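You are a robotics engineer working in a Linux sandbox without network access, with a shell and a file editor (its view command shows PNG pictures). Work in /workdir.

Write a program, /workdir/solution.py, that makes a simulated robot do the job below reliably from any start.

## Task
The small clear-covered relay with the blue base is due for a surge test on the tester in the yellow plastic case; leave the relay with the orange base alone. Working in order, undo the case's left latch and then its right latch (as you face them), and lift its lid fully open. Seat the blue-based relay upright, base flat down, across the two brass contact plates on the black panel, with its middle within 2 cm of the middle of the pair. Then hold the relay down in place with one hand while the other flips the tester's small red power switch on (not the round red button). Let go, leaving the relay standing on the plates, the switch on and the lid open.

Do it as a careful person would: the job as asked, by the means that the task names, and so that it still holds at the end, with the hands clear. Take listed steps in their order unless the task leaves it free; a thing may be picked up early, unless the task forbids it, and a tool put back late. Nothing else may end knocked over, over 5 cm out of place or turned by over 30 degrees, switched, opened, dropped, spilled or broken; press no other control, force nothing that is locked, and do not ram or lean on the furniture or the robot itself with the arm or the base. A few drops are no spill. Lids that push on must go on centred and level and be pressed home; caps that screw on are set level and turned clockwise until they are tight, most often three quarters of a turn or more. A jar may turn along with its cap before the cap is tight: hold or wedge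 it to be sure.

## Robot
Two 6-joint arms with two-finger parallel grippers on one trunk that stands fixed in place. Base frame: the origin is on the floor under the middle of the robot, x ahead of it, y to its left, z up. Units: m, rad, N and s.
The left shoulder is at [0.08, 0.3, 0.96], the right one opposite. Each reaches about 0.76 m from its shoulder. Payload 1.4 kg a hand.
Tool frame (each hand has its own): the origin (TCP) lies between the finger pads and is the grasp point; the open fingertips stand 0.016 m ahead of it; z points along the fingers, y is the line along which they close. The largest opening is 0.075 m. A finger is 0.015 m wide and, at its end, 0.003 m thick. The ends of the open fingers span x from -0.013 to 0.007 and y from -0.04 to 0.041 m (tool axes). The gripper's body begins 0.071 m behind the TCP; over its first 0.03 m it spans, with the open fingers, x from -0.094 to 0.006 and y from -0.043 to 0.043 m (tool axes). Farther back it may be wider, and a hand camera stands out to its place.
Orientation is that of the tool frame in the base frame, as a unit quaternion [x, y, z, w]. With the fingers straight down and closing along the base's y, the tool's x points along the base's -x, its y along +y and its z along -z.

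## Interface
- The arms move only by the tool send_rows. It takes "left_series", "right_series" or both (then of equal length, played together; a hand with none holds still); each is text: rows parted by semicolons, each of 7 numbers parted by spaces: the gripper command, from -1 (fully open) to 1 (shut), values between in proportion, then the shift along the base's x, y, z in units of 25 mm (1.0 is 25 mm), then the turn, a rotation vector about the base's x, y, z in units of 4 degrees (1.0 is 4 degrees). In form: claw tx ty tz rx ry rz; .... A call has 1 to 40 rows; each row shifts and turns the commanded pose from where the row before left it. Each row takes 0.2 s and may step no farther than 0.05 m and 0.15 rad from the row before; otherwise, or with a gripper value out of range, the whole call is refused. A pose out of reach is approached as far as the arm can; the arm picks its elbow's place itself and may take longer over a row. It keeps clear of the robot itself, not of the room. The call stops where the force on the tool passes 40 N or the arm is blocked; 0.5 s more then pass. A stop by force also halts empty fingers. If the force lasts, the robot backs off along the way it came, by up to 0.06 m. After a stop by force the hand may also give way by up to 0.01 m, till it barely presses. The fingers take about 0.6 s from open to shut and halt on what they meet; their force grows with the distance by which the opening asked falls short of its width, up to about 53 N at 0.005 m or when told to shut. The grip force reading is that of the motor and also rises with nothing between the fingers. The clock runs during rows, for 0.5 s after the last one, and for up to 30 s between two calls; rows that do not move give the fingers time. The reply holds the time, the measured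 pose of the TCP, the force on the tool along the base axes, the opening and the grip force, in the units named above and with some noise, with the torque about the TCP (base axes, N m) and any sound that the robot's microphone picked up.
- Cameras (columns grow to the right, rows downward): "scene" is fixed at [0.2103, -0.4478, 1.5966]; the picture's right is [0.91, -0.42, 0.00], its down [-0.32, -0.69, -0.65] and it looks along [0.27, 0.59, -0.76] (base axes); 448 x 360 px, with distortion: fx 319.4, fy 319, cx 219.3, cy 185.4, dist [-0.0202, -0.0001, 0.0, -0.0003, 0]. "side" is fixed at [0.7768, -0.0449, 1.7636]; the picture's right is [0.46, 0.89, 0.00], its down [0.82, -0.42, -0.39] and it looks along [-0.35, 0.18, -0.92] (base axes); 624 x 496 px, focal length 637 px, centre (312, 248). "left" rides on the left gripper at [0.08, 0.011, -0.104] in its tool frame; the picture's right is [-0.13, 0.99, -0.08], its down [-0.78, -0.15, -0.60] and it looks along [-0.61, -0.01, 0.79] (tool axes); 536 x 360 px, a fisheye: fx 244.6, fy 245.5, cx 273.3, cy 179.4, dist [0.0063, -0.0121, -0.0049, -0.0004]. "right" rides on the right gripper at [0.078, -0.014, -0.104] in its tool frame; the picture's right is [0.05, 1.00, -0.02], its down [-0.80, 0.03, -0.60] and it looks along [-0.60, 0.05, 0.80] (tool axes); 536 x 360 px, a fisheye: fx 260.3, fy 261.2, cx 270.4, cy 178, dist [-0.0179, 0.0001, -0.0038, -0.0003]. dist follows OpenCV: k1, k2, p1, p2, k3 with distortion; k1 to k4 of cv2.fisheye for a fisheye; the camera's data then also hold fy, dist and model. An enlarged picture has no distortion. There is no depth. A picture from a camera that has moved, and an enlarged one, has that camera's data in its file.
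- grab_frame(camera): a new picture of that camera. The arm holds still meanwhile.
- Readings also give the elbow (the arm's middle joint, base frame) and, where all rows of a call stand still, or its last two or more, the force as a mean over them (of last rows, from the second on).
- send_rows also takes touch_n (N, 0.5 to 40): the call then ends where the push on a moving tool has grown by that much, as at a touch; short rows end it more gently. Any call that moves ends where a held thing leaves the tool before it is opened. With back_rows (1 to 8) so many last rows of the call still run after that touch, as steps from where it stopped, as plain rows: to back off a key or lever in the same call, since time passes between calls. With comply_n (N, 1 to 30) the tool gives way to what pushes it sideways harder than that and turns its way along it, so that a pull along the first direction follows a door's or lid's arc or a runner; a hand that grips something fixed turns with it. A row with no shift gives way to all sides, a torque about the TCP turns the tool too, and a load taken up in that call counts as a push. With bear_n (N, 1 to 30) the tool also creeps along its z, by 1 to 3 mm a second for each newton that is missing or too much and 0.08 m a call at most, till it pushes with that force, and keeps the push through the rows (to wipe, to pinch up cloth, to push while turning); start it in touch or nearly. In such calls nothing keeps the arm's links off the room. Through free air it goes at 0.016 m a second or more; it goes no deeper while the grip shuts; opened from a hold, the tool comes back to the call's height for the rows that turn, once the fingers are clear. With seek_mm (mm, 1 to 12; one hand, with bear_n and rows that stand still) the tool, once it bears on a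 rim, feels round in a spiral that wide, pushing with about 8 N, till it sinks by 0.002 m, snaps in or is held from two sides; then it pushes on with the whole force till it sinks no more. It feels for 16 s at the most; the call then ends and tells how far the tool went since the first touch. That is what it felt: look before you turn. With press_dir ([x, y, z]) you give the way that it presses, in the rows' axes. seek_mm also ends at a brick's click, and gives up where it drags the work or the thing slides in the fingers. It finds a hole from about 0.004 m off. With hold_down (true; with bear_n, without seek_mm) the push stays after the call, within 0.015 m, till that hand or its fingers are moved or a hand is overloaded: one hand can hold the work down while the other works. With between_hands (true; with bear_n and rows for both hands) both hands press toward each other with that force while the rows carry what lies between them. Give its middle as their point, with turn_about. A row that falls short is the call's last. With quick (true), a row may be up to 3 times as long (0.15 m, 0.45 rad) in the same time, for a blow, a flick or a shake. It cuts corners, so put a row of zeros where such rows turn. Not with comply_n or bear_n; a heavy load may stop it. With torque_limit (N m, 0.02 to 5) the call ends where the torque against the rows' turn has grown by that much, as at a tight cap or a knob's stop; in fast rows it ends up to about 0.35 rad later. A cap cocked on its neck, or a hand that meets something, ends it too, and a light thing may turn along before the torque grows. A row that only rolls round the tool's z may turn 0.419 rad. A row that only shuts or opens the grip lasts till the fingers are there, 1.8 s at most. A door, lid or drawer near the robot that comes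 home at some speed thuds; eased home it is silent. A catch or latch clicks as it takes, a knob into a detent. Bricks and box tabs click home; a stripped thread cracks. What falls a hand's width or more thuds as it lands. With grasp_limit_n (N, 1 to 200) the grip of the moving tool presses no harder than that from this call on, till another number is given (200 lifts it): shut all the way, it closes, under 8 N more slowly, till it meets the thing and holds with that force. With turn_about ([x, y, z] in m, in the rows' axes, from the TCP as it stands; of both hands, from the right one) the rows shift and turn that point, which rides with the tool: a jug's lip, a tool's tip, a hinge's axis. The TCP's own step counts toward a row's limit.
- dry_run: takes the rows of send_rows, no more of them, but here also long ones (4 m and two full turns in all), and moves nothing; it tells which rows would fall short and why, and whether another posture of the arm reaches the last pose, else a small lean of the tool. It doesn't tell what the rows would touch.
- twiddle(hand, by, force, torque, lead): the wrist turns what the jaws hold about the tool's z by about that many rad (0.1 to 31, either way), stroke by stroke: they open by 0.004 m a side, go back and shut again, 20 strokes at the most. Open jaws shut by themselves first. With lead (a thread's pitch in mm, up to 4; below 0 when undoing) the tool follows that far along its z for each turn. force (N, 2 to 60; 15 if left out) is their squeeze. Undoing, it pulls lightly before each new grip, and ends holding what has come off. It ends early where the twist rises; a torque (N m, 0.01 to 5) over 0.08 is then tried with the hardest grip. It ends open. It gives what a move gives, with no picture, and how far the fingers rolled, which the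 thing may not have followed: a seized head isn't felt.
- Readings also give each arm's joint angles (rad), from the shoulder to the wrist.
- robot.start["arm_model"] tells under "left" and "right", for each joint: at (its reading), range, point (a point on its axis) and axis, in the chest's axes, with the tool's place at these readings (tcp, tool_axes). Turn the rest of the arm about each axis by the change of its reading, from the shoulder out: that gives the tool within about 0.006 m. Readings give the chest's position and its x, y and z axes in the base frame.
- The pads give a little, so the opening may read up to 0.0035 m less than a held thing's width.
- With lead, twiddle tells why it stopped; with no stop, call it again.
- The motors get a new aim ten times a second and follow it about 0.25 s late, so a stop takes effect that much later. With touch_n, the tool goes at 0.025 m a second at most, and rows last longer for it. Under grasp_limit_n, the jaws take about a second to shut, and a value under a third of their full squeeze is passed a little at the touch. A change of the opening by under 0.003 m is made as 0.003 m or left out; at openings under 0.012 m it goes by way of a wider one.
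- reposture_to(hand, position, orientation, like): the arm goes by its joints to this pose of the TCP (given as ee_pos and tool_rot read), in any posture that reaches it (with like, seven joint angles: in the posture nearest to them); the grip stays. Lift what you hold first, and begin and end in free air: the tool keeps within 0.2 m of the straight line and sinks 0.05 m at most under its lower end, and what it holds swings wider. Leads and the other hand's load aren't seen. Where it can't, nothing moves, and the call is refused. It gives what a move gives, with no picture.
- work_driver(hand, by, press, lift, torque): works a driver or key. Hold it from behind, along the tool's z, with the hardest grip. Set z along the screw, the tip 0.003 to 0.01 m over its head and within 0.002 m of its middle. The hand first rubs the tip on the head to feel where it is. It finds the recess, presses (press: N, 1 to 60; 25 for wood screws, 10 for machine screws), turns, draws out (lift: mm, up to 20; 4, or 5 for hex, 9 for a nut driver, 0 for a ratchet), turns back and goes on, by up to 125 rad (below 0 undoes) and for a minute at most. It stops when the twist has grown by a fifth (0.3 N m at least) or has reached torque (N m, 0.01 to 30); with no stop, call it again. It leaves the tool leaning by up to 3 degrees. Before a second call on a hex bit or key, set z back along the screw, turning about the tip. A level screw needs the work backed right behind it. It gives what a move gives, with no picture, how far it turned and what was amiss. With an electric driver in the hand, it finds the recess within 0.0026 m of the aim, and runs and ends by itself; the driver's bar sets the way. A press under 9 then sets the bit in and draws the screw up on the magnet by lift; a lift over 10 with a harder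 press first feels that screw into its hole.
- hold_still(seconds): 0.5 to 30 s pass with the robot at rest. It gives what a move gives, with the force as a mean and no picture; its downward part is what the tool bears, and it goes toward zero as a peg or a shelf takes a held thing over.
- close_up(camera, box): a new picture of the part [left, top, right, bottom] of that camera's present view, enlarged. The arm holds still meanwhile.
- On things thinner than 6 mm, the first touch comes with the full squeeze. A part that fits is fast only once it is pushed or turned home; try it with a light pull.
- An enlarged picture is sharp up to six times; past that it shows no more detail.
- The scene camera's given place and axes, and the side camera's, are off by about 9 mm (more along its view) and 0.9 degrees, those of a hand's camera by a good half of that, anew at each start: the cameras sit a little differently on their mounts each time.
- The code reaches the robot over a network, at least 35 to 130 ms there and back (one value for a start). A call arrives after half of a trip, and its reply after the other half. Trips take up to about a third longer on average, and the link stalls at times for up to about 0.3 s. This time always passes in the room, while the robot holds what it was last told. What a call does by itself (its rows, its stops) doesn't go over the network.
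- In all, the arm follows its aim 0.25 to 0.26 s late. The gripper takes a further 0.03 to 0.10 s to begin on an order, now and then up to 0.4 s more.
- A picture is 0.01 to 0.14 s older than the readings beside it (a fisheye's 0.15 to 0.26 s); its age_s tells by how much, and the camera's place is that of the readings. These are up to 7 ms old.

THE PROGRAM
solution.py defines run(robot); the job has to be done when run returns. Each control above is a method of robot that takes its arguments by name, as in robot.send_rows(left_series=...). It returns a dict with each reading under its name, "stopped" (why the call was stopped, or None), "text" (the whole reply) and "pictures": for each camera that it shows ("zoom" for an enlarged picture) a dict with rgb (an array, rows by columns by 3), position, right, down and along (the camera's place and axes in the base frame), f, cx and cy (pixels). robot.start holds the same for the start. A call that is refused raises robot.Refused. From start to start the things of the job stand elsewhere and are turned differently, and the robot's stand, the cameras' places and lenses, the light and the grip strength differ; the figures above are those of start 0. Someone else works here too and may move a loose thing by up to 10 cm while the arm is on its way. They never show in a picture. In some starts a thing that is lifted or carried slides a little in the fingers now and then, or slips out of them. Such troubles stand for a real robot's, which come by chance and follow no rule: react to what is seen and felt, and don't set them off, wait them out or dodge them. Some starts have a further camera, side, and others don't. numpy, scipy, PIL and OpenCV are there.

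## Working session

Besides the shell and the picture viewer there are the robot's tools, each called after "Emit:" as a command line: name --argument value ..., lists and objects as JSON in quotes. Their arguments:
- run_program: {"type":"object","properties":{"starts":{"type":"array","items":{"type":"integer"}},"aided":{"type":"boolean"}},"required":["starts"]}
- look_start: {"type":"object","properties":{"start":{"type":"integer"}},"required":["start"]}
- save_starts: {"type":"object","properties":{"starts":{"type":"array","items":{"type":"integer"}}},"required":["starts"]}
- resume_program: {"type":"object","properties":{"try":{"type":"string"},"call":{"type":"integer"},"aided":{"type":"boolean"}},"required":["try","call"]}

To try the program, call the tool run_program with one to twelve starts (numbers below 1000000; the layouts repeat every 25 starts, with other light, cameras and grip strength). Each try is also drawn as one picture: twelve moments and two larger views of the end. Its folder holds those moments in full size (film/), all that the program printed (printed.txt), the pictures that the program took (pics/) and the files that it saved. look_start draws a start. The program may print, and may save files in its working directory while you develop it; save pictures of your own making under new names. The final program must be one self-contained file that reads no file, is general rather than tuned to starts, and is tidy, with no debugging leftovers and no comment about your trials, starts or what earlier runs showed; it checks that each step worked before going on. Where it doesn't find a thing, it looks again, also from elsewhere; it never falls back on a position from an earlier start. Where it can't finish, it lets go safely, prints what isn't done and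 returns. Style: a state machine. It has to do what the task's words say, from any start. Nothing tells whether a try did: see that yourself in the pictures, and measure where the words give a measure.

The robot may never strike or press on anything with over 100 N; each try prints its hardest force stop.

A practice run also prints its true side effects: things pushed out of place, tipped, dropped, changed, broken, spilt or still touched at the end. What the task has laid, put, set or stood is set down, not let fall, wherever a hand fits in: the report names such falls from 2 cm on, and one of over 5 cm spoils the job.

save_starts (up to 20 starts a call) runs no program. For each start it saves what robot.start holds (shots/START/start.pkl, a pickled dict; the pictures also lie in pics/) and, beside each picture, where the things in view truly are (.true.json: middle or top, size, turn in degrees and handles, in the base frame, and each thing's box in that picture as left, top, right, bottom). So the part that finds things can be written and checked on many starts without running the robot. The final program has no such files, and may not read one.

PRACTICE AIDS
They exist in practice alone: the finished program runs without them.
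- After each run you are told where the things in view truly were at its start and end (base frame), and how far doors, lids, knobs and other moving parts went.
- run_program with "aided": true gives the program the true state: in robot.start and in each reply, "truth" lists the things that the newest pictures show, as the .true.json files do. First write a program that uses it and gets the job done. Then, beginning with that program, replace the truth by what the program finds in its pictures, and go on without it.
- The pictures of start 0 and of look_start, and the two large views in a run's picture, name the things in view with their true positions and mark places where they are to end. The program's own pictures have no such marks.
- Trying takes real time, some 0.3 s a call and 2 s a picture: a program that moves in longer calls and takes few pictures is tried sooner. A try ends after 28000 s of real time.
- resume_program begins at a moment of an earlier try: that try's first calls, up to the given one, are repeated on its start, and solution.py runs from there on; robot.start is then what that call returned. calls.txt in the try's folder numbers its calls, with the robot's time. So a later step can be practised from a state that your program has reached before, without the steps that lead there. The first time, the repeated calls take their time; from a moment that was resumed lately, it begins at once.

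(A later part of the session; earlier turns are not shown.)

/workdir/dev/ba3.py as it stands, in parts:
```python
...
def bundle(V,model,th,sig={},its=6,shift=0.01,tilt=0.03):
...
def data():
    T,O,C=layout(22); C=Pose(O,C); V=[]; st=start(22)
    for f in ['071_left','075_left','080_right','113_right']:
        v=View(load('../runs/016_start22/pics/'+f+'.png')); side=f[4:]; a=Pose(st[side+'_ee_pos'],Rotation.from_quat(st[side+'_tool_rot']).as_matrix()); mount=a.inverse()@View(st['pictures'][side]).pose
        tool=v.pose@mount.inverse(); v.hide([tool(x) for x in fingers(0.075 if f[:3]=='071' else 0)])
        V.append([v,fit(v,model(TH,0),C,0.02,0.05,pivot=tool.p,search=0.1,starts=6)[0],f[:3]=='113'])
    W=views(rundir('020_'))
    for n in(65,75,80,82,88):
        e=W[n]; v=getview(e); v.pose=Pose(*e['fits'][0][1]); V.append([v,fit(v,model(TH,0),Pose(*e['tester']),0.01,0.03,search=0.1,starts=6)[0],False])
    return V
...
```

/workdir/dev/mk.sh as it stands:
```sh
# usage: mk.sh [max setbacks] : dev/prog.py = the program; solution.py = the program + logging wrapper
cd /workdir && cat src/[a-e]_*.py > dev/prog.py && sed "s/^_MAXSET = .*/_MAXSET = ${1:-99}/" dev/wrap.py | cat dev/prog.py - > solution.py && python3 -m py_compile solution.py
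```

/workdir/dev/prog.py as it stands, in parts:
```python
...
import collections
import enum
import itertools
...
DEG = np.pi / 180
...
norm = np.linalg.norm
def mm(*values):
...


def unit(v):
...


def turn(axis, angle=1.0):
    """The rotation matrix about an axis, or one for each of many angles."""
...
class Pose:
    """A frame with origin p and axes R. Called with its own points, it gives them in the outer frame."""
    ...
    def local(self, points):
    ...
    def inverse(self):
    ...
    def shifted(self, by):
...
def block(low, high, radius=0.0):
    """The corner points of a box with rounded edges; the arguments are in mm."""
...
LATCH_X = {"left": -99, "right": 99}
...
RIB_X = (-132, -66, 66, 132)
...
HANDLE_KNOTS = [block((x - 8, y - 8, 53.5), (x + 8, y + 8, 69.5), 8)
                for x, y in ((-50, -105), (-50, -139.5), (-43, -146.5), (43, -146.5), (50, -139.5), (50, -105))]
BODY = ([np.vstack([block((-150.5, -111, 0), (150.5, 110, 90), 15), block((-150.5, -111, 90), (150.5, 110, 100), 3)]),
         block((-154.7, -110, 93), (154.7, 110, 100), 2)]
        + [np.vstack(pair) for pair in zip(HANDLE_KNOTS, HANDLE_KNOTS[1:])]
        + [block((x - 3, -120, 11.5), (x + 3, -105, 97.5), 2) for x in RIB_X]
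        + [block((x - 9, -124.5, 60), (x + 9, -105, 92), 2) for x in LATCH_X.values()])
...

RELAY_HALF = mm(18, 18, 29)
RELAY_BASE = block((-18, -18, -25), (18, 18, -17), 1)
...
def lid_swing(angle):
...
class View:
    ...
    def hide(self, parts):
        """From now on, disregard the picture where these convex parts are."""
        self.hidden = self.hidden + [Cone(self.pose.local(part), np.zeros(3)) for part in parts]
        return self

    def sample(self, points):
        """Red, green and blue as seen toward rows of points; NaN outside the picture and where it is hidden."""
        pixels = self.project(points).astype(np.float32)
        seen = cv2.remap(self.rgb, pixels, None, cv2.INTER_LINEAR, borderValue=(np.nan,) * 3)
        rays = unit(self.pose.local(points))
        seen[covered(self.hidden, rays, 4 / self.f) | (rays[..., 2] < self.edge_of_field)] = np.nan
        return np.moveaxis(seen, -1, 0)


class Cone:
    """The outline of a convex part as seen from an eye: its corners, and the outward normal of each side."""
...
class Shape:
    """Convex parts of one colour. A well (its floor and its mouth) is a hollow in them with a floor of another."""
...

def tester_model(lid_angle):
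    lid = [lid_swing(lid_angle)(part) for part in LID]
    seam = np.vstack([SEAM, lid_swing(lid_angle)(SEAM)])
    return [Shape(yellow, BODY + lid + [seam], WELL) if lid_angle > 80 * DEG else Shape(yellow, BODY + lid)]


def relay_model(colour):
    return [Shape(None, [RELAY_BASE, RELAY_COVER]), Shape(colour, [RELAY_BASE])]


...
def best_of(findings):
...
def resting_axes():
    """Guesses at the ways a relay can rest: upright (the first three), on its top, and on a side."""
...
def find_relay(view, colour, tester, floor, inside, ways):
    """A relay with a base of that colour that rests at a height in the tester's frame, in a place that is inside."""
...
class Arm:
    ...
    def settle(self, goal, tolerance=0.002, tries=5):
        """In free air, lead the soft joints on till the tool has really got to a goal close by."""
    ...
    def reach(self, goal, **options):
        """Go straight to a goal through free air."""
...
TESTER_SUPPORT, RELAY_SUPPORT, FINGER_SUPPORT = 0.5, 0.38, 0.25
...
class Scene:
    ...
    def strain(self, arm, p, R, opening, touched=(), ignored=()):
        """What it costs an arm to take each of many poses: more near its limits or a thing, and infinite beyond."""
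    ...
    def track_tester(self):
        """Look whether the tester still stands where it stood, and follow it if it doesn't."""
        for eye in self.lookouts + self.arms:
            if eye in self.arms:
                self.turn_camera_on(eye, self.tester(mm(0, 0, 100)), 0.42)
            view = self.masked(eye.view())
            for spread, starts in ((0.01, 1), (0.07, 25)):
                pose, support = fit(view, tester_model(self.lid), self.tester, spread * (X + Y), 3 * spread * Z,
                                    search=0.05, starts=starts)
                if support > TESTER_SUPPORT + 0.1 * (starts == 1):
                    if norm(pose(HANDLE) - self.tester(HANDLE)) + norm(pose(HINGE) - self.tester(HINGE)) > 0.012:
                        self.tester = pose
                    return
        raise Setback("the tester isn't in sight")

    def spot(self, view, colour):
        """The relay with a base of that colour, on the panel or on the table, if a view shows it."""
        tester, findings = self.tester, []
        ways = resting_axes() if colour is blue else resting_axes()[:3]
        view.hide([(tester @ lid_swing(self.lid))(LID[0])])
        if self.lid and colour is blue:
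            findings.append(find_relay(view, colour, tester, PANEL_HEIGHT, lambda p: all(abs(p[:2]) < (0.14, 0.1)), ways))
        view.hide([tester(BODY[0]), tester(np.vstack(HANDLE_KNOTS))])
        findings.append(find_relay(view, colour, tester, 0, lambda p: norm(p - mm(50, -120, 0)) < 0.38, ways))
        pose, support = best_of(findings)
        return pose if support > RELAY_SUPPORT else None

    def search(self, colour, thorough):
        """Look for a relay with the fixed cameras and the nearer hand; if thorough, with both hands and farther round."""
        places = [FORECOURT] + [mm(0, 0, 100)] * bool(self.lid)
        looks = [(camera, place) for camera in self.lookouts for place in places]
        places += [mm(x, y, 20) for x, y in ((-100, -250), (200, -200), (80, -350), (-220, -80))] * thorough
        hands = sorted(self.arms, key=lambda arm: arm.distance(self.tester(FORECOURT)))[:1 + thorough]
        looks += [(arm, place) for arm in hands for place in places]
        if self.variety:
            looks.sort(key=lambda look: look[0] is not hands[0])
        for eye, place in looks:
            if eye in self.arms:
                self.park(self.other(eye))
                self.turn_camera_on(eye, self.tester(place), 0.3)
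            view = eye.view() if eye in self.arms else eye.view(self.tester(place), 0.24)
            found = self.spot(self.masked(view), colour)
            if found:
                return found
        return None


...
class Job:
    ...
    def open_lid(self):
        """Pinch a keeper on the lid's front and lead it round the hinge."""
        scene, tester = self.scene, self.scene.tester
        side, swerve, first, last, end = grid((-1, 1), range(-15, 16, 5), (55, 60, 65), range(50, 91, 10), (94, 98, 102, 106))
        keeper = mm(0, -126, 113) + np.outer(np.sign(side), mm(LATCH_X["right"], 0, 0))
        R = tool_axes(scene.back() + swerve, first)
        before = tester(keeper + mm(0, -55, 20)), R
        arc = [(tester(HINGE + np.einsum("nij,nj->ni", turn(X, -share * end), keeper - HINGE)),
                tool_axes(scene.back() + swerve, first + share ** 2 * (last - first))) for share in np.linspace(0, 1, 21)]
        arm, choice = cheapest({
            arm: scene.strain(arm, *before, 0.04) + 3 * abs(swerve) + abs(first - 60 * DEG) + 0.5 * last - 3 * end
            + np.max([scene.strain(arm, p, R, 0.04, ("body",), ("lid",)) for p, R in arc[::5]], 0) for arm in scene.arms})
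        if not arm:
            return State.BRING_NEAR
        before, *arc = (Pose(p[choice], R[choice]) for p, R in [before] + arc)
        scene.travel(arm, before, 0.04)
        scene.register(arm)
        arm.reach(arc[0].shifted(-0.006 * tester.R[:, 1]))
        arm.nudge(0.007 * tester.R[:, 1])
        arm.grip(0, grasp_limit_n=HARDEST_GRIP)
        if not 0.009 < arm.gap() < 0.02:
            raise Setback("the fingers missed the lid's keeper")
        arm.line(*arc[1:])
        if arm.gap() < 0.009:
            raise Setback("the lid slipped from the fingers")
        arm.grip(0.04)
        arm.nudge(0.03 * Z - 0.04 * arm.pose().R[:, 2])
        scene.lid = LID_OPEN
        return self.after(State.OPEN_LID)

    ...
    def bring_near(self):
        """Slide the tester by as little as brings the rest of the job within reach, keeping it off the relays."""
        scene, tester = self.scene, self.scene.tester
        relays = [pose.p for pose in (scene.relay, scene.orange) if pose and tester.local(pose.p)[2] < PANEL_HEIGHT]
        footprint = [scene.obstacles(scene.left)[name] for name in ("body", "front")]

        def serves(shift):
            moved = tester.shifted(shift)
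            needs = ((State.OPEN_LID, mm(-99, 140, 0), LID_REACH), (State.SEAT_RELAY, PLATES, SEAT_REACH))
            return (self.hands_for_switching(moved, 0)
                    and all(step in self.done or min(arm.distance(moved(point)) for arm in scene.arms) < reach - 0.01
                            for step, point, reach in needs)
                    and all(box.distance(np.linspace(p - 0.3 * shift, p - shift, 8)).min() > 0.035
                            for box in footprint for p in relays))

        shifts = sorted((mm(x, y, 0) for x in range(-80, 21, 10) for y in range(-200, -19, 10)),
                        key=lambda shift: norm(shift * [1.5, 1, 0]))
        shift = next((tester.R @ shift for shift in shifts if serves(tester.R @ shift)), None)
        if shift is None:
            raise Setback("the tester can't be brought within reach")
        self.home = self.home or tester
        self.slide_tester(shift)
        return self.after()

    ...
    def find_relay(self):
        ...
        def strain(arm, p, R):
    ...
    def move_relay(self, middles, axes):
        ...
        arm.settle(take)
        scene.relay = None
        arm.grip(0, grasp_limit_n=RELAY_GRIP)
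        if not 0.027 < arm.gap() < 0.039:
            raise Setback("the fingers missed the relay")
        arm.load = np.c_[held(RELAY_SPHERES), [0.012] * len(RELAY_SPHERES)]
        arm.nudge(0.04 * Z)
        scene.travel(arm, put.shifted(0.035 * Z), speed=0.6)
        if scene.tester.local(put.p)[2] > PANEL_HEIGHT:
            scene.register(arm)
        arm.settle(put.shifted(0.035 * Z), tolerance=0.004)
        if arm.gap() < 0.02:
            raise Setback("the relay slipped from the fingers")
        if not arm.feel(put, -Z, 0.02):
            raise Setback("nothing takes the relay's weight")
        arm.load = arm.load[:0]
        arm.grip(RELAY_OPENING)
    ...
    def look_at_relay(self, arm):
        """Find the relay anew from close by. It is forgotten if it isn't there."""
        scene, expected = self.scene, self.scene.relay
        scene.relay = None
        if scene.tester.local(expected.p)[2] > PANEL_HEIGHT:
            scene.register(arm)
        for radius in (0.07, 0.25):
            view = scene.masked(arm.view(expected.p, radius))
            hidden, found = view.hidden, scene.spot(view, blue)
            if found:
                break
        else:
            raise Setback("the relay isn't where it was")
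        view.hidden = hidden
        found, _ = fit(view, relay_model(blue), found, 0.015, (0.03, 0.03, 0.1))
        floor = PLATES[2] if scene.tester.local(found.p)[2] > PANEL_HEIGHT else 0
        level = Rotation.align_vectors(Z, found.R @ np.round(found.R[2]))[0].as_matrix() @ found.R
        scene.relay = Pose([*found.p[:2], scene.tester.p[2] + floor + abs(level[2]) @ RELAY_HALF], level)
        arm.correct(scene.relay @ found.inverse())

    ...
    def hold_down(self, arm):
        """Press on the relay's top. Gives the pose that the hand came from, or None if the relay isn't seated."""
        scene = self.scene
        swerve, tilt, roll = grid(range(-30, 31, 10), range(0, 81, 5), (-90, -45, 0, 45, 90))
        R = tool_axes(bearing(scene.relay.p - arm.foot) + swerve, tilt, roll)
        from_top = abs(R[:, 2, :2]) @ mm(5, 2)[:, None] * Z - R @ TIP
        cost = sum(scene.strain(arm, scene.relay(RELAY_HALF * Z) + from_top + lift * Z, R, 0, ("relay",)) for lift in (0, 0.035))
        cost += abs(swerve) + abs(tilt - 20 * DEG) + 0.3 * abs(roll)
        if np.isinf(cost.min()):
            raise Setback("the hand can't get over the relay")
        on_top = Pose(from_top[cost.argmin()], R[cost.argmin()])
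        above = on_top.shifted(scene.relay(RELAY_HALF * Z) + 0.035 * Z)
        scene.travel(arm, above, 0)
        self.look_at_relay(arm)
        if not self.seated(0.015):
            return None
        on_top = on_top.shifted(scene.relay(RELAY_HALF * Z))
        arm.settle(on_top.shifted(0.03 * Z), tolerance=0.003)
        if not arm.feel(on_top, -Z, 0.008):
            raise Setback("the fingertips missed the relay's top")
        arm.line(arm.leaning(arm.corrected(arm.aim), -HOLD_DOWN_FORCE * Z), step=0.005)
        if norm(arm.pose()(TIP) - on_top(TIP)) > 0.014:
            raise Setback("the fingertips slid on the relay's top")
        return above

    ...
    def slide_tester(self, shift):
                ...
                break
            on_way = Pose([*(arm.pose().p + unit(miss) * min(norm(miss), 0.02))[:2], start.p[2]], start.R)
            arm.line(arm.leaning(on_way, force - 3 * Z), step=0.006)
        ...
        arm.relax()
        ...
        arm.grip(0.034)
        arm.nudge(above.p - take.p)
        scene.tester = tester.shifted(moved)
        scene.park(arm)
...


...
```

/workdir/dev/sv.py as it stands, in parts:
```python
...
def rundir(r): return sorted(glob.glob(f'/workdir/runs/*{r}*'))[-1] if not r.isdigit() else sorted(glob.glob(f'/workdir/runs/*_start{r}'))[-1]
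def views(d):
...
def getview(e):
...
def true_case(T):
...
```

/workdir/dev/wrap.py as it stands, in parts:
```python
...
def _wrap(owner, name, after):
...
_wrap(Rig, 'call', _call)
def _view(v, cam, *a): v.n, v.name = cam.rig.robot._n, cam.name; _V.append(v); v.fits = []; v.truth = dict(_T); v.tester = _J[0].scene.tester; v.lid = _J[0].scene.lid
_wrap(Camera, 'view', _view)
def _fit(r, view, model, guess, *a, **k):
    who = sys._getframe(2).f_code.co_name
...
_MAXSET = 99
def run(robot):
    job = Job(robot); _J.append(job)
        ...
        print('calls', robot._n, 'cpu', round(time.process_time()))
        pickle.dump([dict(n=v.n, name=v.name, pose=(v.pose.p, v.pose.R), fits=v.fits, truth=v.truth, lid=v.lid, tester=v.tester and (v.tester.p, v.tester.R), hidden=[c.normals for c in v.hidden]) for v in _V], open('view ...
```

View /workdir/dev/v/s.png

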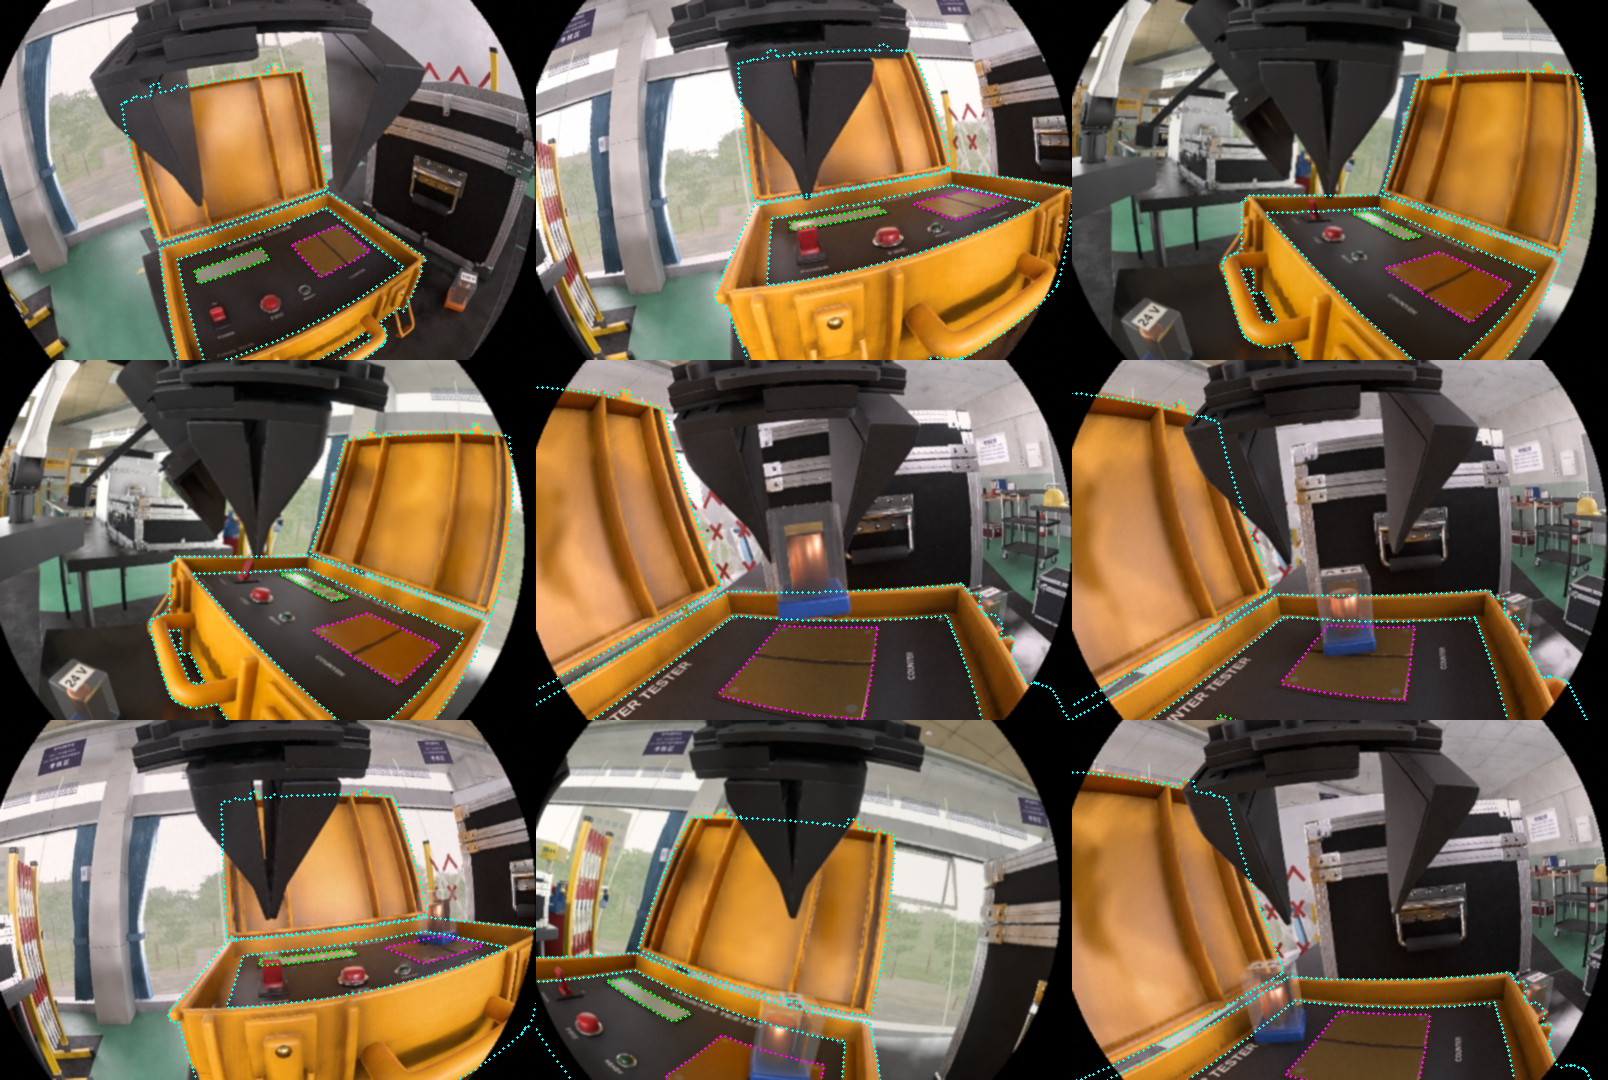

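```bash
cd /workdir && cat > dev/ed.py <<'E'
def sub(f,*pairs):
    import glob
    p=glob.glob(f'/workdir/src/{f}_*.py')[0] if len(f)==1 else f; s=open(p).read()
    for pr in pairs:
        if len(pr)==2:
            assert s.count(pr[0])==1,(s.count(pr[0]),pr[0]); s=s.replace(*pr)
        else:
            assert s.count(pr[0])==1,(s.count(pr[0]),pr[0]); a=s.index(pr[0]); b=s.index(pr[1],a+1) if pr[1] else len(s); s=s[:a]+pr[2]+s[b:]
    open(p,'w').write(s)
E
cd dev && python3 - <<'E'
from ed import sub
sub('a',('BODY = (','RELAY_HALF','''BODY = ([np.vstack([block((-150.5, -111, 0), (150.5, 111, 90), 15), block((-150.5, -111, 90), (150.5, 111, 99), 3)]),
         block((-154.7, -111, 93), (154.7, 111, 99), 2)]
        + [np.vstack(pair) for pair in zip(HANDLE_KNOTS, HANDLE_KNOTS[1:])]
        + [block((x - 3, -120, 11.5), (x + 3, -105, 97.5), 2) for x in RIB_X]
        + [block((x - 9, -124.5, 60), (x + 9, -105, 92), 2) for x in LATCH_X.values()])
LID = ([np.vstack([block((-150.5, -111, 104), (150.5, 110, 144), 10), block((-150, -111, 101), (150, 109, 107), 3)]),
        block((-154.7, -111, 101), (154.7, 109, 107), 2)]
       + [block((x - 3, -117, 103), (x + 3, 110, 146.8), 3) for x in RIB_X]
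       + [block((x - 7, -127, 105), (x + 7, -105, 115)) for x in LATCH_X.values()])
SEAM = block((-154.8, -111, 97), (154.8, 110, 103))
WELL = [block((-132.3, -92.5, 82), (132.3, 92.5, 82)), block((-143, -105, 99), (143, 105, 99))]
PANEL_HEIGHT = 0.082
PLATES = mm(75, 0, 84)
PLATE_PAIR = PLATES + block((-42.4, -37.8, -2), (42.4, 37.8, 0))
DISPLAY = block((-111, 27, 84), (-9, 55, 84))
FIRE_BUTTON = np.vstack([mm(-40, -45, z) + turn(Z, np.arange(16) * np.pi / 8) @ mm(9.2, 0, 0) for z in (83.5, 90.5)])
SWITCH_PIVOT = mm(-100, -35, 84)
SWITCH_THROW = 18 * DEG
LEVER = block((-7.2, -2.5, 0), (7.2, 2.5, 23.3), 2)

'''))
sub('b',('def tester_model','def relay_model','''def tester_model(lid_angle):
    """The shut tester, or the open one with what is on its panel."""
    if not lid_angle:
        return [Shape(yellow, BODY + LID + [SEAM])]
    return [Shape(yellow, BODY + [lid_swing(lid_angle)(part) for part in LID], WELL),
            Shape(yellow, [PLATE_PAIR]), Shape(None, [DISPLAY]), Shape(red, [FIRE_BUTTON])]


'''))
sub('d',('    def spot(','    def search','''    def on_panel(self, pose):
        return pose is not None and self.tester.local(pose.p)[2] > PANEL_HEIGHT

    def move_tester(self, pose):
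        if self.on_panel(self.relay):
            self.relay = pose @ self.tester.inverse() @ self.relay
        self.tester = pose

    def spot(self, view, colour):
        """The relay with a base of that colour, on the table or on the panel, if a view shows it."""
        tester, findings = self.tester, []
        view = view.hide([(tester @ lid_swing(self.lid))(LID[0])])
        floors = [(view.hide([tester(BODY[0]), tester(np.vstack(HANDLE_KNOTS))]), 0,
                   lambda p: norm(p - mm(50, -120, 0)) < 0.38)]
        if self.lid and colour is blue:
            floors.append((view, PANEL_HEIGHT, lambda p: all(abs(p[:2]) < (0.14, 0.1))))
        for ways in np.split(resting_axes(), [3])[:1 + (colour is blue)]:
            findings += [find_relay(seen, colour, tester, floor, inside, ways) for seen, floor, inside in floors]
            pose, support = best_of(findings)
            if support > 1.3 * RELAY_SUPPORT:
                break
        return pose if support > RELAY_SUPPORT else None

'''),
('''> 0.012:
                        self.tester = pose''','''> 0.008:
                        self.move_tester(pose)'''))
sub('b',('''        """From now on, disregard''','    def sample','''        """The same view, disregarding the picture where these convex parts are."""
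        view = copy.copy(self)
        view.hidden = self.hidden + [Cone(self.pose.local(part), np.zeros(3)) for part in parts]
        return view

'''))
sub('a',('import enum','import copy\nimport enum'))
sub('e',('(94, 98, 102, 106)','(93, 96, 99, 102)'),
('hidden, found = view.hidden, scene.spot(view, blue)','found = scene.spot(view, blue)'),('        view.hidden = hidden\n',''),
('if scene.tester.local(put.p)[2] > PANEL_HEIGHT:','if scene.on_panel(put):'),
('if scene.tester.local(expected.p)[2] > PANEL_HEIGHT:','if scene.on_panel(expected):'),
('if scene.tester.local(found.p)[2] > PANEL_HEIGHT else','if scene.on_panel(found) else'),
('if pose and tester.local(pose.p)[2] < PANEL_HEIGHT]','if pose and not scene.on_panel(pose)]'),
('        scene.tester = tester.shifted(moved)','def run(robot)','''        scene.move_tester(tester.shifted(moved))


'''),
('''        cost = sum(scene.strain(arm, scene.relay(RELAY_HALF * Z) + from_top + lift * Z, R, 0, ("relay",)) for lift in (0, 0.035))
''','''        aloof = 0.025 * Z - 0.03 * unit((scene.relay.p - arm.foot) * [1, 1, 0])
        cost = sum(scene.strain(arm, scene.relay(RELAY_HALF * Z) + from_top + off, R, 0, ("relay",)) for off in (0, aloof))
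'''),
('scene.relay(RELAY_HALF * Z) + 0.035 * Z)','scene.relay(RELAY_HALF * Z) + aloof)'),
('arm.settle(on_top.shifted(0.03 * Z), tolerance=0.003)','arm.reach(on_top.shifted(0.025 * Z), tolerance=0.004)'),
)
sub('wrap.py',("_wrap(Camera, 'view', _view)","_wrap(Camera, 'view', _view)\n_wrap(Scene, 'masked', lambda r, s, v: v.masks.append(r.hidden))"),("v.fits = [];","v.fits = []; v.masks = [[]];"),("for c in v.hidden]","for c in v.masks[-1]]"))
sub('ba3.py',("v.hide([tool","v=v.hide([tool"))
E
cat > lg.sh <<'E'
# usage: lg.sh start [from-regex] [to-regex] : compact log of the last run of that start
d=$(ls -d /workdir/runs/*_start$1 | tail -1)
sed -n "/${2:-.}/,/${3:-NEVER}/p" $d/log.txt | sed -e 's/  */ /g' -e 's/\[ /[/g' -e 's/ \]/]/g' -e 's/ 110 \[[^]]*\] yaw [0-9]* tilt 0//' -e 's/left =168.0 right=168.0//' -e 's/fire =-0.0//' -e 's/\([0-9]\)\.\([] ]\)/\1\2/g'| cut -c1-220
E
sh mk.sh 0
```

```text
(no output)
```

Emit:
run_program --starts '[22,20]' --aided true

```text
start 22: the program ran to its end; ended at 225 s after 122 calls; force stops 0; side effects: none; picture: runs/021_start22/film.png
truly, at the start (base frame, m): surge counter tester left latch middle [0.438, 0.161, 0.851], turned to 0.0 degrees (shut 0.0, open 168.0); surge counter tester right latch middle [0.51, -0.023, 0.851], turned to 0.0 degrees (shut 0.0, open 168.0); surge counter tester lid middle [0.589, 0.114, 0.876], turned to -0.0 degrees (shut 0.0, open 105.0); 24 volt relay middle [0.396, 0.018, 0.773], turned 81.0 degrees; 110 volt relay middle [0.513, -0.152, 0.773], turned -135.0 degrees; surge counter tester middle [0.568, 0.106, 0.794], turned -69.0 degrees; deep black case left handle middle [0.656, -0.152, 0.849], turned to -0.0 degrees (shut 0.0, open 90.0)
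truly, at the end (base frame, m): surge counter tester left latch middle [0.436, 0.161, 0.775], turned to 168.0 degrees (shut 0.0, open 168.0); surge counter tester right latch middle [0.507, -0.024, 0.775], turned to 168.0 degrees (shut 0.0, open 168.0); surge counter tester lid middle [0.752, 0.178, 0.946], turned to 105.0 degrees (shut 0.0, open 105.0); 24 volt relay middle [0.629, 0.039, 0.857], turned 51.0 degrees; counter tester contact pad top [0.618, 0.045, 0.828], turned -69.0 degrees; surge counter tester power switch middle [0.526, 0.197, 0.84], turned to 18.0 degrees (shut -18.0, open 18.0); deep black case left latch middle [0.548, -0.315, 0.966], turned to 0.0 degrees (shut 0.0, open 168.0); surge counter tester fire button middle [0.535, 0.136, 0.832], slid to -0.0 (shut 0.0, open 0.004); 110 volt relay middle [0.513, -0.152, 0.773], turned -135.0 degrees; surge counter tester middle [0.571, 0.107, 0.794], turned -69.0 degrees; deep black case left handle middle [0.656, -0.152, 0.849], turned to -0.0 degrees (shut 0.0, open 90.0)
truly, parts that move: surge counter tester left latch turns from 0 (shut) to 168 (open) degrees: 0 at the start, 0 to 168 on the way, 168 at the end; surge counter tester right latch turns from 0 (shut) to 168 (open) degrees: 0 at the start, 0 to 168 on the way, 168 at the end; surge counter tester lid turns from 0 (shut) to 105 (open) degrees: -0 at the start, -0 to 105 on the way, 105 at the end; deep black case left handle turns from 0 (shut) to 90 (open) degrees: -0 at the start, -0 to -0 on the way, -0 at the end; deep black case left latch turns from 0 (shut) to 168 (open) degrees: 0 at the start, 0 to 0 on the way, 0 at the end; deep black case lid turns from 0 (shut) to 100 (open) degrees: -0 at the start, -0 to -0 on the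 way, -0 at the end; surge counter tester power switch turns from -18 (shut) to 18 (open) degrees: -18 at the start, -18 to 18 on the way, 18 at the end; surge counter tester fire button slides from 0 (shut) to 4 (open) mm: -0 at the start, -0 to -0 on the way, -0 at the end
calls 123 cpu 54

start 20: the program ran to its end; ended at 150 s after 62 calls; force stops 0; side effects: none; picture: runs/021_start20/film.png
truly, at the start (base frame, m): surge counter tester left latch middle [0.488, -0.265, 0.856], turned to 0.0 degrees (shut 0.0, open 168.0); surge counter tester right latch middle [0.417, -0.45, 0.856], turned to 0.0 degrees (shut 0.0, open 168.0); surge counter tester lid middle [0.567, -0.402, 0.882], turned to -0.0 degrees (shut 0.0, open 105.0); 24 volt relay middle [0.286, -0.376, 0.779], turned 64.0 degrees; flat black case right latch middle [0.585, 0.379, 0.874], turned to 0.0 degrees (shut 0.0, open 168.0); surge counter tester middle [0.547, -0.394, 0.8], turned -111.0 degrees; 110 volt relay middle [0.3, -0.583, 0.779], turned -175.0 degrees; flat black case handle middle [0.6, 0.563, 0.791], turned to -0.0 degrees (shut 0.0, open 90.0); deep black case left handle middle [0.409, -0.676, 0.854], turned to -0.0 degrees (shut 0.0, open 90.0)
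truly, at the end (base frame, m): surge counter tester left latch middle [0.487, -0.264, 0.78], turned to 168.0 degrees (shut 0.0, open 168.0); surge counter tester right latch middle [0.416, -0.448, 0.78], turned to 168.0 degrees (shut 0.0, open 168.0); surge counter tester lid middle [0.732, -0.465, 0.952], turned to 105.0 degrees (shut 0.0, open 105.0); 24 volt relay middle [0.286, -0.376, 0.779], turned 64.0 degrees; counter tester contact pad top [0.544, -0.472, 0.834], turned -111.0 degrees; surge counter tester power switch middle [0.571, -0.295, 0.845], turned to -18.0 degrees (shut -18.0, open 18.0); 110 volt relay middle [0.3, -0.583, 0.779], turned -175.0 degrees; surge counter tester fire button middle [0.544, -0.349, 0.837], slid to -0.0 (shut 0.0, open 0.004); surge counter tester middle [0.551, -0.394, 0.8], turned -111.0 degrees; deep black case left handle middle [0.409, -0.676, 0.854], turned to -0.0 degrees (shut 0.0, open 90.0); deep black case left latch middle [0.221, -0.731, 0.971], turned to 0.0 degrees (shut 0.0, open 168.0); flat black case right latch middle [0.585, 0.379, 0.874], turned to 0.0 degrees (shut 0.0, open 168.0)
truly, parts that move: surge counter tester left latch turns from 0 (shut) to 168 (open) degrees: 0 at the start, 0 to 168 on the way, 168 at the end; surge counter tester right latch turns from 0 (shut) to 168 (open) degrees: 0 at the start, 0 to 168 on the way, 168 at the end; surge counter tester lid turns from 0 (shut) to 105 (open) degrees: -0 at the start, -0 to 105 on the way, 105 at the end; flat black case right latch turns from 0 (shut) to 168 (open) degrees: 0 at the start, 0 to 0 on the way, 0 at the end; flat black case handle turns from 0 (shut) to 90 (open) degrees: -0 at the start, -0 to -0 on the way, -0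 at the end; deep black case left handle turns from 0 (shut) to 90 (open) degrees: -0 at the start, -0 to -0 on the way, -0 at the end; deep black case left latch turns from 0 (shut) to 168 (open) degrees: 0 at the start, 0 to 0 on the way, 0 at the end; surge counter tester power switch turns from -18 (shut) to 18 (open) degrees: -18 at the start, -18 to -18 on the way, -18 at the end
Setback in setting the relay aside: no hand can get at the relay.
aborted
calls 63 cpu 51
```

```bash
cd /workdir/dev; sh lg.sh 22 'move_relay.grip' | grep -v travel; echo; sh lg.sh 20 | grep -E 'relay|==|!!'; python3 - <<'E'
from sv import *
W=views(rundir('20')); print([(n,e['name']) for n,e in W.items()])
E
```

```text
[63] l move_relay/grip 3 tip [22 -213.2 32.7] h-30 t45 y-121 F [-1.9 -0.9 0.9] gap 34.8 
[64] l move_relay/nudge 4 tip [15.4 -215 60.9] h-29 t44 y-122 F [3.4 0.5 -4.2] gap 34.8 
[66] fit register left 0.77 moved [-2.8 1.6 -0.8] [-0.8 1.3 0.1]
[66] corr l [-1 -3.8 0.4] offset [-7 -18.8 -8.1] skew [-0 -0.7 3.8]
[67] l move_relay/settle 1 tip [83.5 4.5 151.3] h-59 t45 y-150 F [-9.3 -10 -2.6] gap 34.8 
[68] l feel/nudge 2 tip [83.4 4.6 143.5] h-59 t45 y-150 F [0.3 -0.1 1.1] gap 34.8 
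[69] l feel/nudge 1 tip [83.2 4.5 131.8] h-59 t45 y-151 F [5.5 4.2 0.9] gap 34.8 
[70] l feel/nudge 1 tip [83.2 4.3 126.7] h-59 t45 y-151 F [1.3 0.5 1.4] gap 34.8 
[71] l feel/nudge 1 tip [83.1 4.4 124.3] h-59 t45 y-151 F [1.2 0.9 1.9] gap 34.8 
[72] l feel/nudge 1 tip [83 4.3 121.6] h-59 t45 y-151 F [-0.4 0.1 1.4] gap 34.8 
[73] l feel/nudge 1 tip [83.5 4.6 118.7] h-59 t45 y-151 F [-0 -0.9 1.7] gap 34.8 
[74] l feel/nudge 1 tip [84.5 6.5 118.5] h-59 t46 y-151 F [3.5 2.1 0.9] gap 34.8 
[75] l feel/nudge 1 tip [86.1 8.2 117.8] h-59 t47 y-151 F [4 2.2 2.4] gap 34.8 
[76] l move_relay/grip 3 tip [84.8 6.3 112.7] h-59 t46 y-151 F [2.3 2.1 1] gap 55.6 
[77] l move_relay/nudge 6 tip [58 -8.3 166.5] h-59 t46 y-150 F [6.4 7 0] gap 55.6 
[78] fit register left 0.80 moved [-0.4 -0.6 0.9] [0 -0.1 0.1]
[78] corr l [0.6 0.6 -0.9] offset [-6.5 -18.1 -8.9] skew [0.1 -0.6 3.8]
[79] find_relay left blue 0.55 [79.6 4.9 114.5] h-90 t180 y120
[79] fit look_at_relay left 0.61 moved [0.5 -0.5 -0.5] [-0.2 -1.6 0.4]
[79] corr l [1.7 -0.2 -0.2] offset [-4.7 -18.3 -9.1] skew [0.6 0.8 3.2]
[79] relay [80.3 5.2 113] h-184 t180 y120 TRUE case [589.9 114.5 745] -68.4  lid=105.0 24 [84.2 7.7 112] yaw 29 tilt 0 power=-18.0 
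[79] == SEAT_RELAY -> SWITCH_ON cpu 36 t 150 TRUE case [589.9 114.5 745] -68.4  lid=105.0 24 [84.2 7.7 112] yaw 29 tilt 0 power=-18.0 
[81] fit track_tester side 0.81 moved [0.4 0.2 0] [0 0 0.4]
[83] fit register left 0.68 moved [-3.5 -4.4 -6.7] [-0.4 2.1 -0.1]
[83] corr l [-2.2 3.2 2.9] offset [-7 -15.2 -6.2] skew [0.8 -1.3 2.8]
[85] fit register right 0.77 moved [-2.2 5.4 0.2] [1.7 0.9 2.7]
[85] corr r [-5.2 0.3 2.5] offset [-10.4 -13.2 -4.9] skew [1.1 -1.8 2.9]
[86] find_relay right blue 0.46 [85.7 1.1 114.5] h-90 t180 y120
[86] find_relay right blue 0.18 [80.7 25.8 97.4] h28 t90 y-152
[86] fit look_at_relay right 0.49 moved [0.7 0.4 -0.5] [0.3 0.1 0.3]
[86] corr r [-0.1 0.4 -1] offset [-10.4 -12.8 -5.9] skew [1.3 -1.7 2.7]
[86] relay [85.6 2 113] h85 t180 y120 TRUE case [589.9 114.5 745] -68.4  lid=105.0 24 [84.2 7.7 112] yaw 29 tilt 0 power=-18.0 
[87] r hold_down/reach 3 tip [84.1 2.5 176.4] h9 t56 y-82 F [2.4 -14.5 -1.1] gap 0.0 
[88] r reach/settle 1 tip [84.7 2.8 173.9] h9 t56 y-81 F [-0 -7.5 -0.6] gap 0.0 
[89] r feel/nudge 1 tip [85.3 2.8 166.2] h9 t56 y-81 F [-0.2 0.5 2.2] gap 0.0 
[90] r feel/nudge 1 tip [85.3 2.3 156.8] h9 t55 y-81 F [-1.9 7.3 0.9] gap 0.0 
[91] r feel/nudge 1 tip [85.9 2.4 154.1] h9 t55 y-81 F [-1.1 0.5 1.5] gap 0.0 
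[92] r feel/nudge 1 tip [85.5 1.9 150] h9 t55 y-81 F [0.4 -0.5 1.6] gap 0.0 
[93] r feel/nudge 1 tip [85.3 2.3 147.2] h9 t55 y-81 F [-1.6 7.7 1.5] gap 0.0 
[94] r feel/nudge 1 tip [85.4 3.2 146.5] h9 t56 y-81 F [-0 -4 2.2] gap 0.0 
[95] r feel/nudge 1 tip [85.1 4.1 146.6] h9 t56 y-81 F [-0.2 0.2 2.1] gap 0.0 
[96] r switch_on/hold_down 15 tip [85.1 6.1 144] h9 t57 y-81 F [-1.2 4.4 7.5] gap 0.0 
[97] l flip/reach 4 tip [-101.5 -63.7 98.8] h0 t50 y-90 F [-1.6 -3.2 -0.4] gap 0.0 
[98] l reach/settle 1 tip [-99.5 -59.8 100.1] h0 t50 y-90 F [-1.7 -3.1 1.1] gap 0.0 
[99] l feel/nudge 1 tip [-100.2 -55.8 97.6] h0 t50 y-90 F [-2.4 -3.6 0.5] gap 0.0 
[100] l feel/nudge 1 tip [-99.3 -51.9 100.5] h0 t50 y-90 F [-2.3 -3.2 -0.4] gap 0.0 
[101] l feel/nudge 1 tip [-100.7 -49.3 98.9] h0 t50 y-90 F [-2.3 -4.4 1.3] gap 0.0 
[102] l feel/nudge 1 tip [-99.5 -47.8 97.6] h0 t50 y-90 F [-0.6 -2.8 0.7] gap 0.0 
[103] l feel/nudge 1 tip [-100.3 -47.3 96.2] h-0 t49 y-91 F [-2.9 -4.9 -0.4] gap 0.0 
[104] l feel/nudge 1 tip [-99.7 -46.5 94.4] h-0 t49 y-91 F [1.9 -0.7 -0.6] gap 0.0 
[105] l feel/nudge 1 tip [-100.7 -46.4 94.3] h0 t48 y-92 F [-2 -5.4 -0.4] gap 0.0 
[106] l switch_on/flip 1 tip [-101.4 -45.7 94.1] h0 t48 y-92 F [-4.2 -6.7 -2.3] gap 0.0 
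[107] l switch_on/flip 1 tip [-101.6 -45.2 94.2] h0 t48 y-92 F [-1.7 -7.9 -1] gap 0.0 
[108] l switch_on/flip 1 tip [-102.4 -44.2 94.3] h0 t48 y-92 F [-2.2 -10.4 -1.9] gap 0.0 
[109] l switch_on/flip 1 tip [-101.7 -26.9 107.3] h1 t52 y-88 F [-2.7 -8.4 0.5] gap 0.0 click 
[110] l flip/relax 4 tip [-101.7 -28.2 106.8] h1 t51 y-88 F [-3.4 -3.2 -1.5] gap 0.0 
[111] l <module>/switch_on 6 tip [-97.9 -72.1 133.5] h0 t50 y-90 F [2.9 2.8 -0.8] gap 0.0 
[112] fit register left 0.64 moved [2.4 0.6 0.6] [-0.1 -0.1 -0.4]
[112] corr l [-2.7 -1.7 -0.4] offset [-9.6 -16.9 -6.5] skew [0.4 -1.3 2.6]
[113] fit <genexpr> left 0.49 moved [0.9 1.1 2.6] [0 0 0]
[113] fit <genexpr> left 0.70 moved [0.7 1 0.2] [0 0 0]
[114] r switch_on/relax 8 tip [83.6 8.4 147] h9 t58 y-80 F [0.3 -4.7 -1.7] gap 0.0 
[115] r <module>/switch_on 4 tip [85.2 -20.8 164.8] h9 t55 y-80 F [-1.3 13.4 0.8] gap 0.0 
[115] == SWITCH_ON -> PUT_BACK cpu 49 t 208 TRUE case [591.6 115.3 745] -68.9  lid=105.0 24 [84.6 7.4 112] yaw 30 tilt 0 power=18.0 
[118] fit track_tester side 0.81 moved [1.9 0.9 0] [0 0 -0]
[118] == PUT_BACK -> CHECK cpu 49 t 214 TRUE case [591.6 115.3 745] -68.9  lid=105.0 24 [84.6 7.4 112] yaw 30 tilt 0 power=18.0 
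[119] fit track_tester side 0.81 moved [1.9 0.9 0] [0 0 -0]
[121] fit register left 0.82 moved [-4.4 -2.6 1.7] [-1.1 0.3 0]
[121] corr l [3.7 -0.3 -2.2] offset [-6 -17.2 -8.8] skew [-0.6 -1.1 3]
[122] find_relay left blue 0.54 [84.4 7.3 111.6] h-90 t180 y118
[123] == CHECK -> DONE cpu 54 t 225 TRUE case [591.6 115.3 745] -68.9  lid=105.0 24 [84.6 7.4 112] yaw 30 tilt 0 power=18.0 

[15] find_relay side orange 0.06 [99.3 -116.4 28.6] h-90 t180 y131
[16] find_relay scene orange 0.71 [264.7 -184.4 30.7] h-90 t180 y115
[17] find_relay side blue 0.63 [74.3 -272.1 30.7] h-90 t180 y86
[17] == SURVEY -> LEFT_LATCH cpu 18 t 28 TRUE case [567.5 -401.5 750] -111.0 left =0.0 right=0.0 lid=-0.0 24 [77.2 -271.9 29] yaw 85 tilt 0
[30] == LEFT_LATCH -> RIGHT_LATCH cpu 21 t 59 TRUE case [568.6 -402.3 750] -111.1 left =168.0 right=0.0 lid=-0.0 24 [77.4 -273.1 29] yaw 85 tilt 0
[43] == RIGHT_LATCH -> OPEN_LID cpu 25 t 88 TRUE case [568.5 -402.5 750] -111.0  lid=-0.0 24 [76.7 -273.2 29] yaw 85 tilt 0
[54] == OPEN_LID -> SEAT_RELAY cpu 27 t 115 TRUE case [571.5 -402.5 750] -111.0  lid=105.0 24 [77.7 -276 29] yaw 85 tilt 0
[58] find_relay right blue 0.26 [76.9 -277.8 39.1] h-90 t180 y85
[58] find_relay right blue 0.30 [76 -285.5 17.4] h-183 t90 y-3
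[59] find_relay right blue 0.41 [77 -277.7 35.9] h-90 t180 y85
[59] find_relay right blue 0.50 [74.7 -284.3 22.4] h-188 t90 y-8
[59] fit look_at_relay right 0.68 moved [-1.1 -1 20.1] [0.1 -0 3.8]
[59] relay [76 -285 18] h-185 t90 y-5 TRUE case [571.5 -402.5 750] -111.0  lid=105.0 24 [77.7 -276 29] yaw 85 tilt 0 power=-18.0 
[59] == SEAT_RELAY -> MAKE_ROOM cpu 49 t 122 TRUE case [571.5 -402.5 750] -111.0  lid=105.0 24 [77.7 -276 29] yaw 85 tilt 0 power=-18.0 
[63] find_relay right blue 0.63 [75 -279.6 14.1] h-90 t180 y175
[63] fit look_at_relay right 0.73 moved [1.5 -0.5 -2.9] [-0.2 1.6 -0.3]
[63] relay [75 -278 29] h-155 t180 y175 TRUE case [571.5 -402.5 750] -111.0  lid=105.0 24 [77.7 -276 29] yaw 85 tilt 0 power=-18.0 
[63] !! SETBACK no hand can get at the relay TRUE case [571.5 -402.5 750] -111.0  lid=105.0 24 [77.7 -276 29] yaw 85 tilt 0 power=-18.0 
[(6, 'side'), (7, 'scene'), (9, 'left'), (12, 'right'), (13, 'right'), (15, 'side'), (16, 'scene'), (17, 'side'), (18, 'side'), (20, 'right'), (30, 'right'), (32, 'side'), (34, 'right'), (43, 'right'), (45, 'side'), (47, 'right'), (56, 'side'), (58, 'right'), (59, 'right'), (61, 'side'), (63, 'right')]
```

```bash
cd /workdir/dev && python3 sv.py 20 4 1 58 59 63 22:58 22:79 22:86 22:122 22:113
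```

```text
(no output)
```

View /workdir/dev/v/s.png

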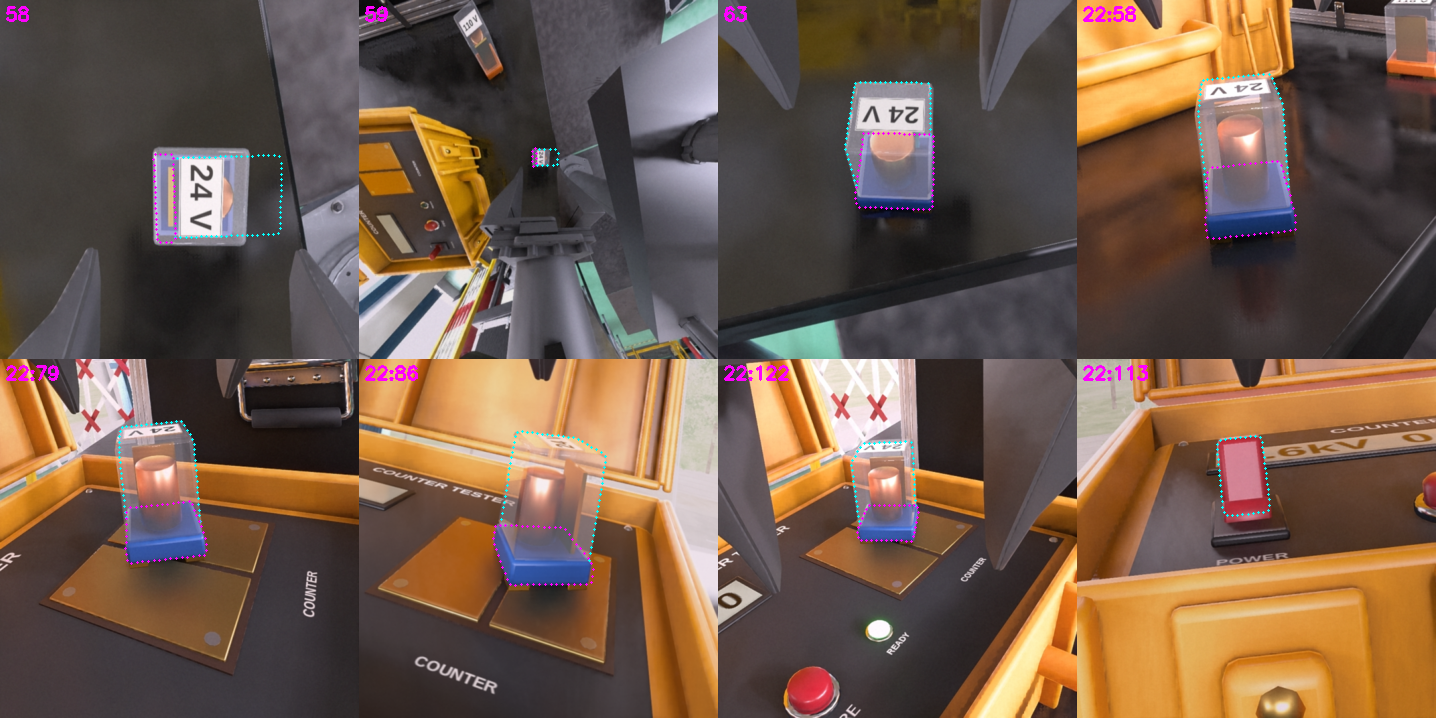

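```bash
cd /workdir/dev && cat > ba4.py <<'E'
from ba3 import *
def rmodel(t,a):
    globals().update(t); B=block((-b,-b,b0),(b,b,b1),1); Cv=block((-c,-c,b1-1),(c,c,c1),2)
    return [Shape(None,[B,Cv]),Shape(blue,[B])]
V=[];TR=[]
for r,ns in(('021_start22',(79,86,122)),):
    W=views(rundir(r))
    for n in ns:
        e=W[n]; v=getview(e); t=e['truth']['24 volt relay']; C=true_case(e['truth']); L=C.inverse()@Pose(t['centre'],turn(Z,t['yaw']*DEG)); L.p[2]=.113
        V.append([v,Pose(*e['tester'])@L,0]); TR.append(V[-1][1])
for r,n in(('021_start22',58),('021_start20',63),('020_',57),('020_',76),('020_',89)):
    e=views(rundir(r))[n]; V.append([getview(e),Pose(*e['fits'][-1][2]),0])
for b in(18,18.5):
    th=bundle(V,rmodel,dict(b=b,b0=-25,b1=-17,c=17,c1=29),{'b':.01,'c1':.01},shift=0.005)
    for (v,P,_),T in zip(V,TR): print(((P.p-T.p)*1000).round(1),round((P.p-T.p)@unit(T.p-v.pose.p)*1000,1))
E
python3 ba4.py
```

```text
[0.668 0.635] [0.696 0.543] [0.699 0.49 ] [0.701 0.2  ] [0.7   0.201] [0.701 0.2  ] {'b': (18.0, 0.0), 'b0': (-26.5, 0.2), 'b1': (-17.1, 0.2), 'c': (17.5, 0.1), 'c1': (29.0, 0.0)}
[0.71 0.58 0.68 0.71 0.81 0.72 0.73 0.66]
[-1.   0.8  0.2] -1.2
[-0.8 -0.5 -0.2] -0.8
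[ 4.7 -2.7 -3.4] 6.3
[0.597 0.747] [0.689 0.592] [0.699 0.483] [0.699 0.196] [0.7   0.202] [0.699 0.201] {'b': (18.5, 0.0), 'b0': (-28.0, 0.2), 'b1': (-18.3, 0.2), 'c': (18.0, 0.1), 'c1': (29.0, 0.0)}
[0.71 0.58 0.67 0.71 0.81 0.72 0.73 0.67]
[ 2.6 -2.2 -1.1] 3.6
[ 3.7  1.9 -1.2] 4.3
[10.4 -5.9 -5.6] 13.2
```

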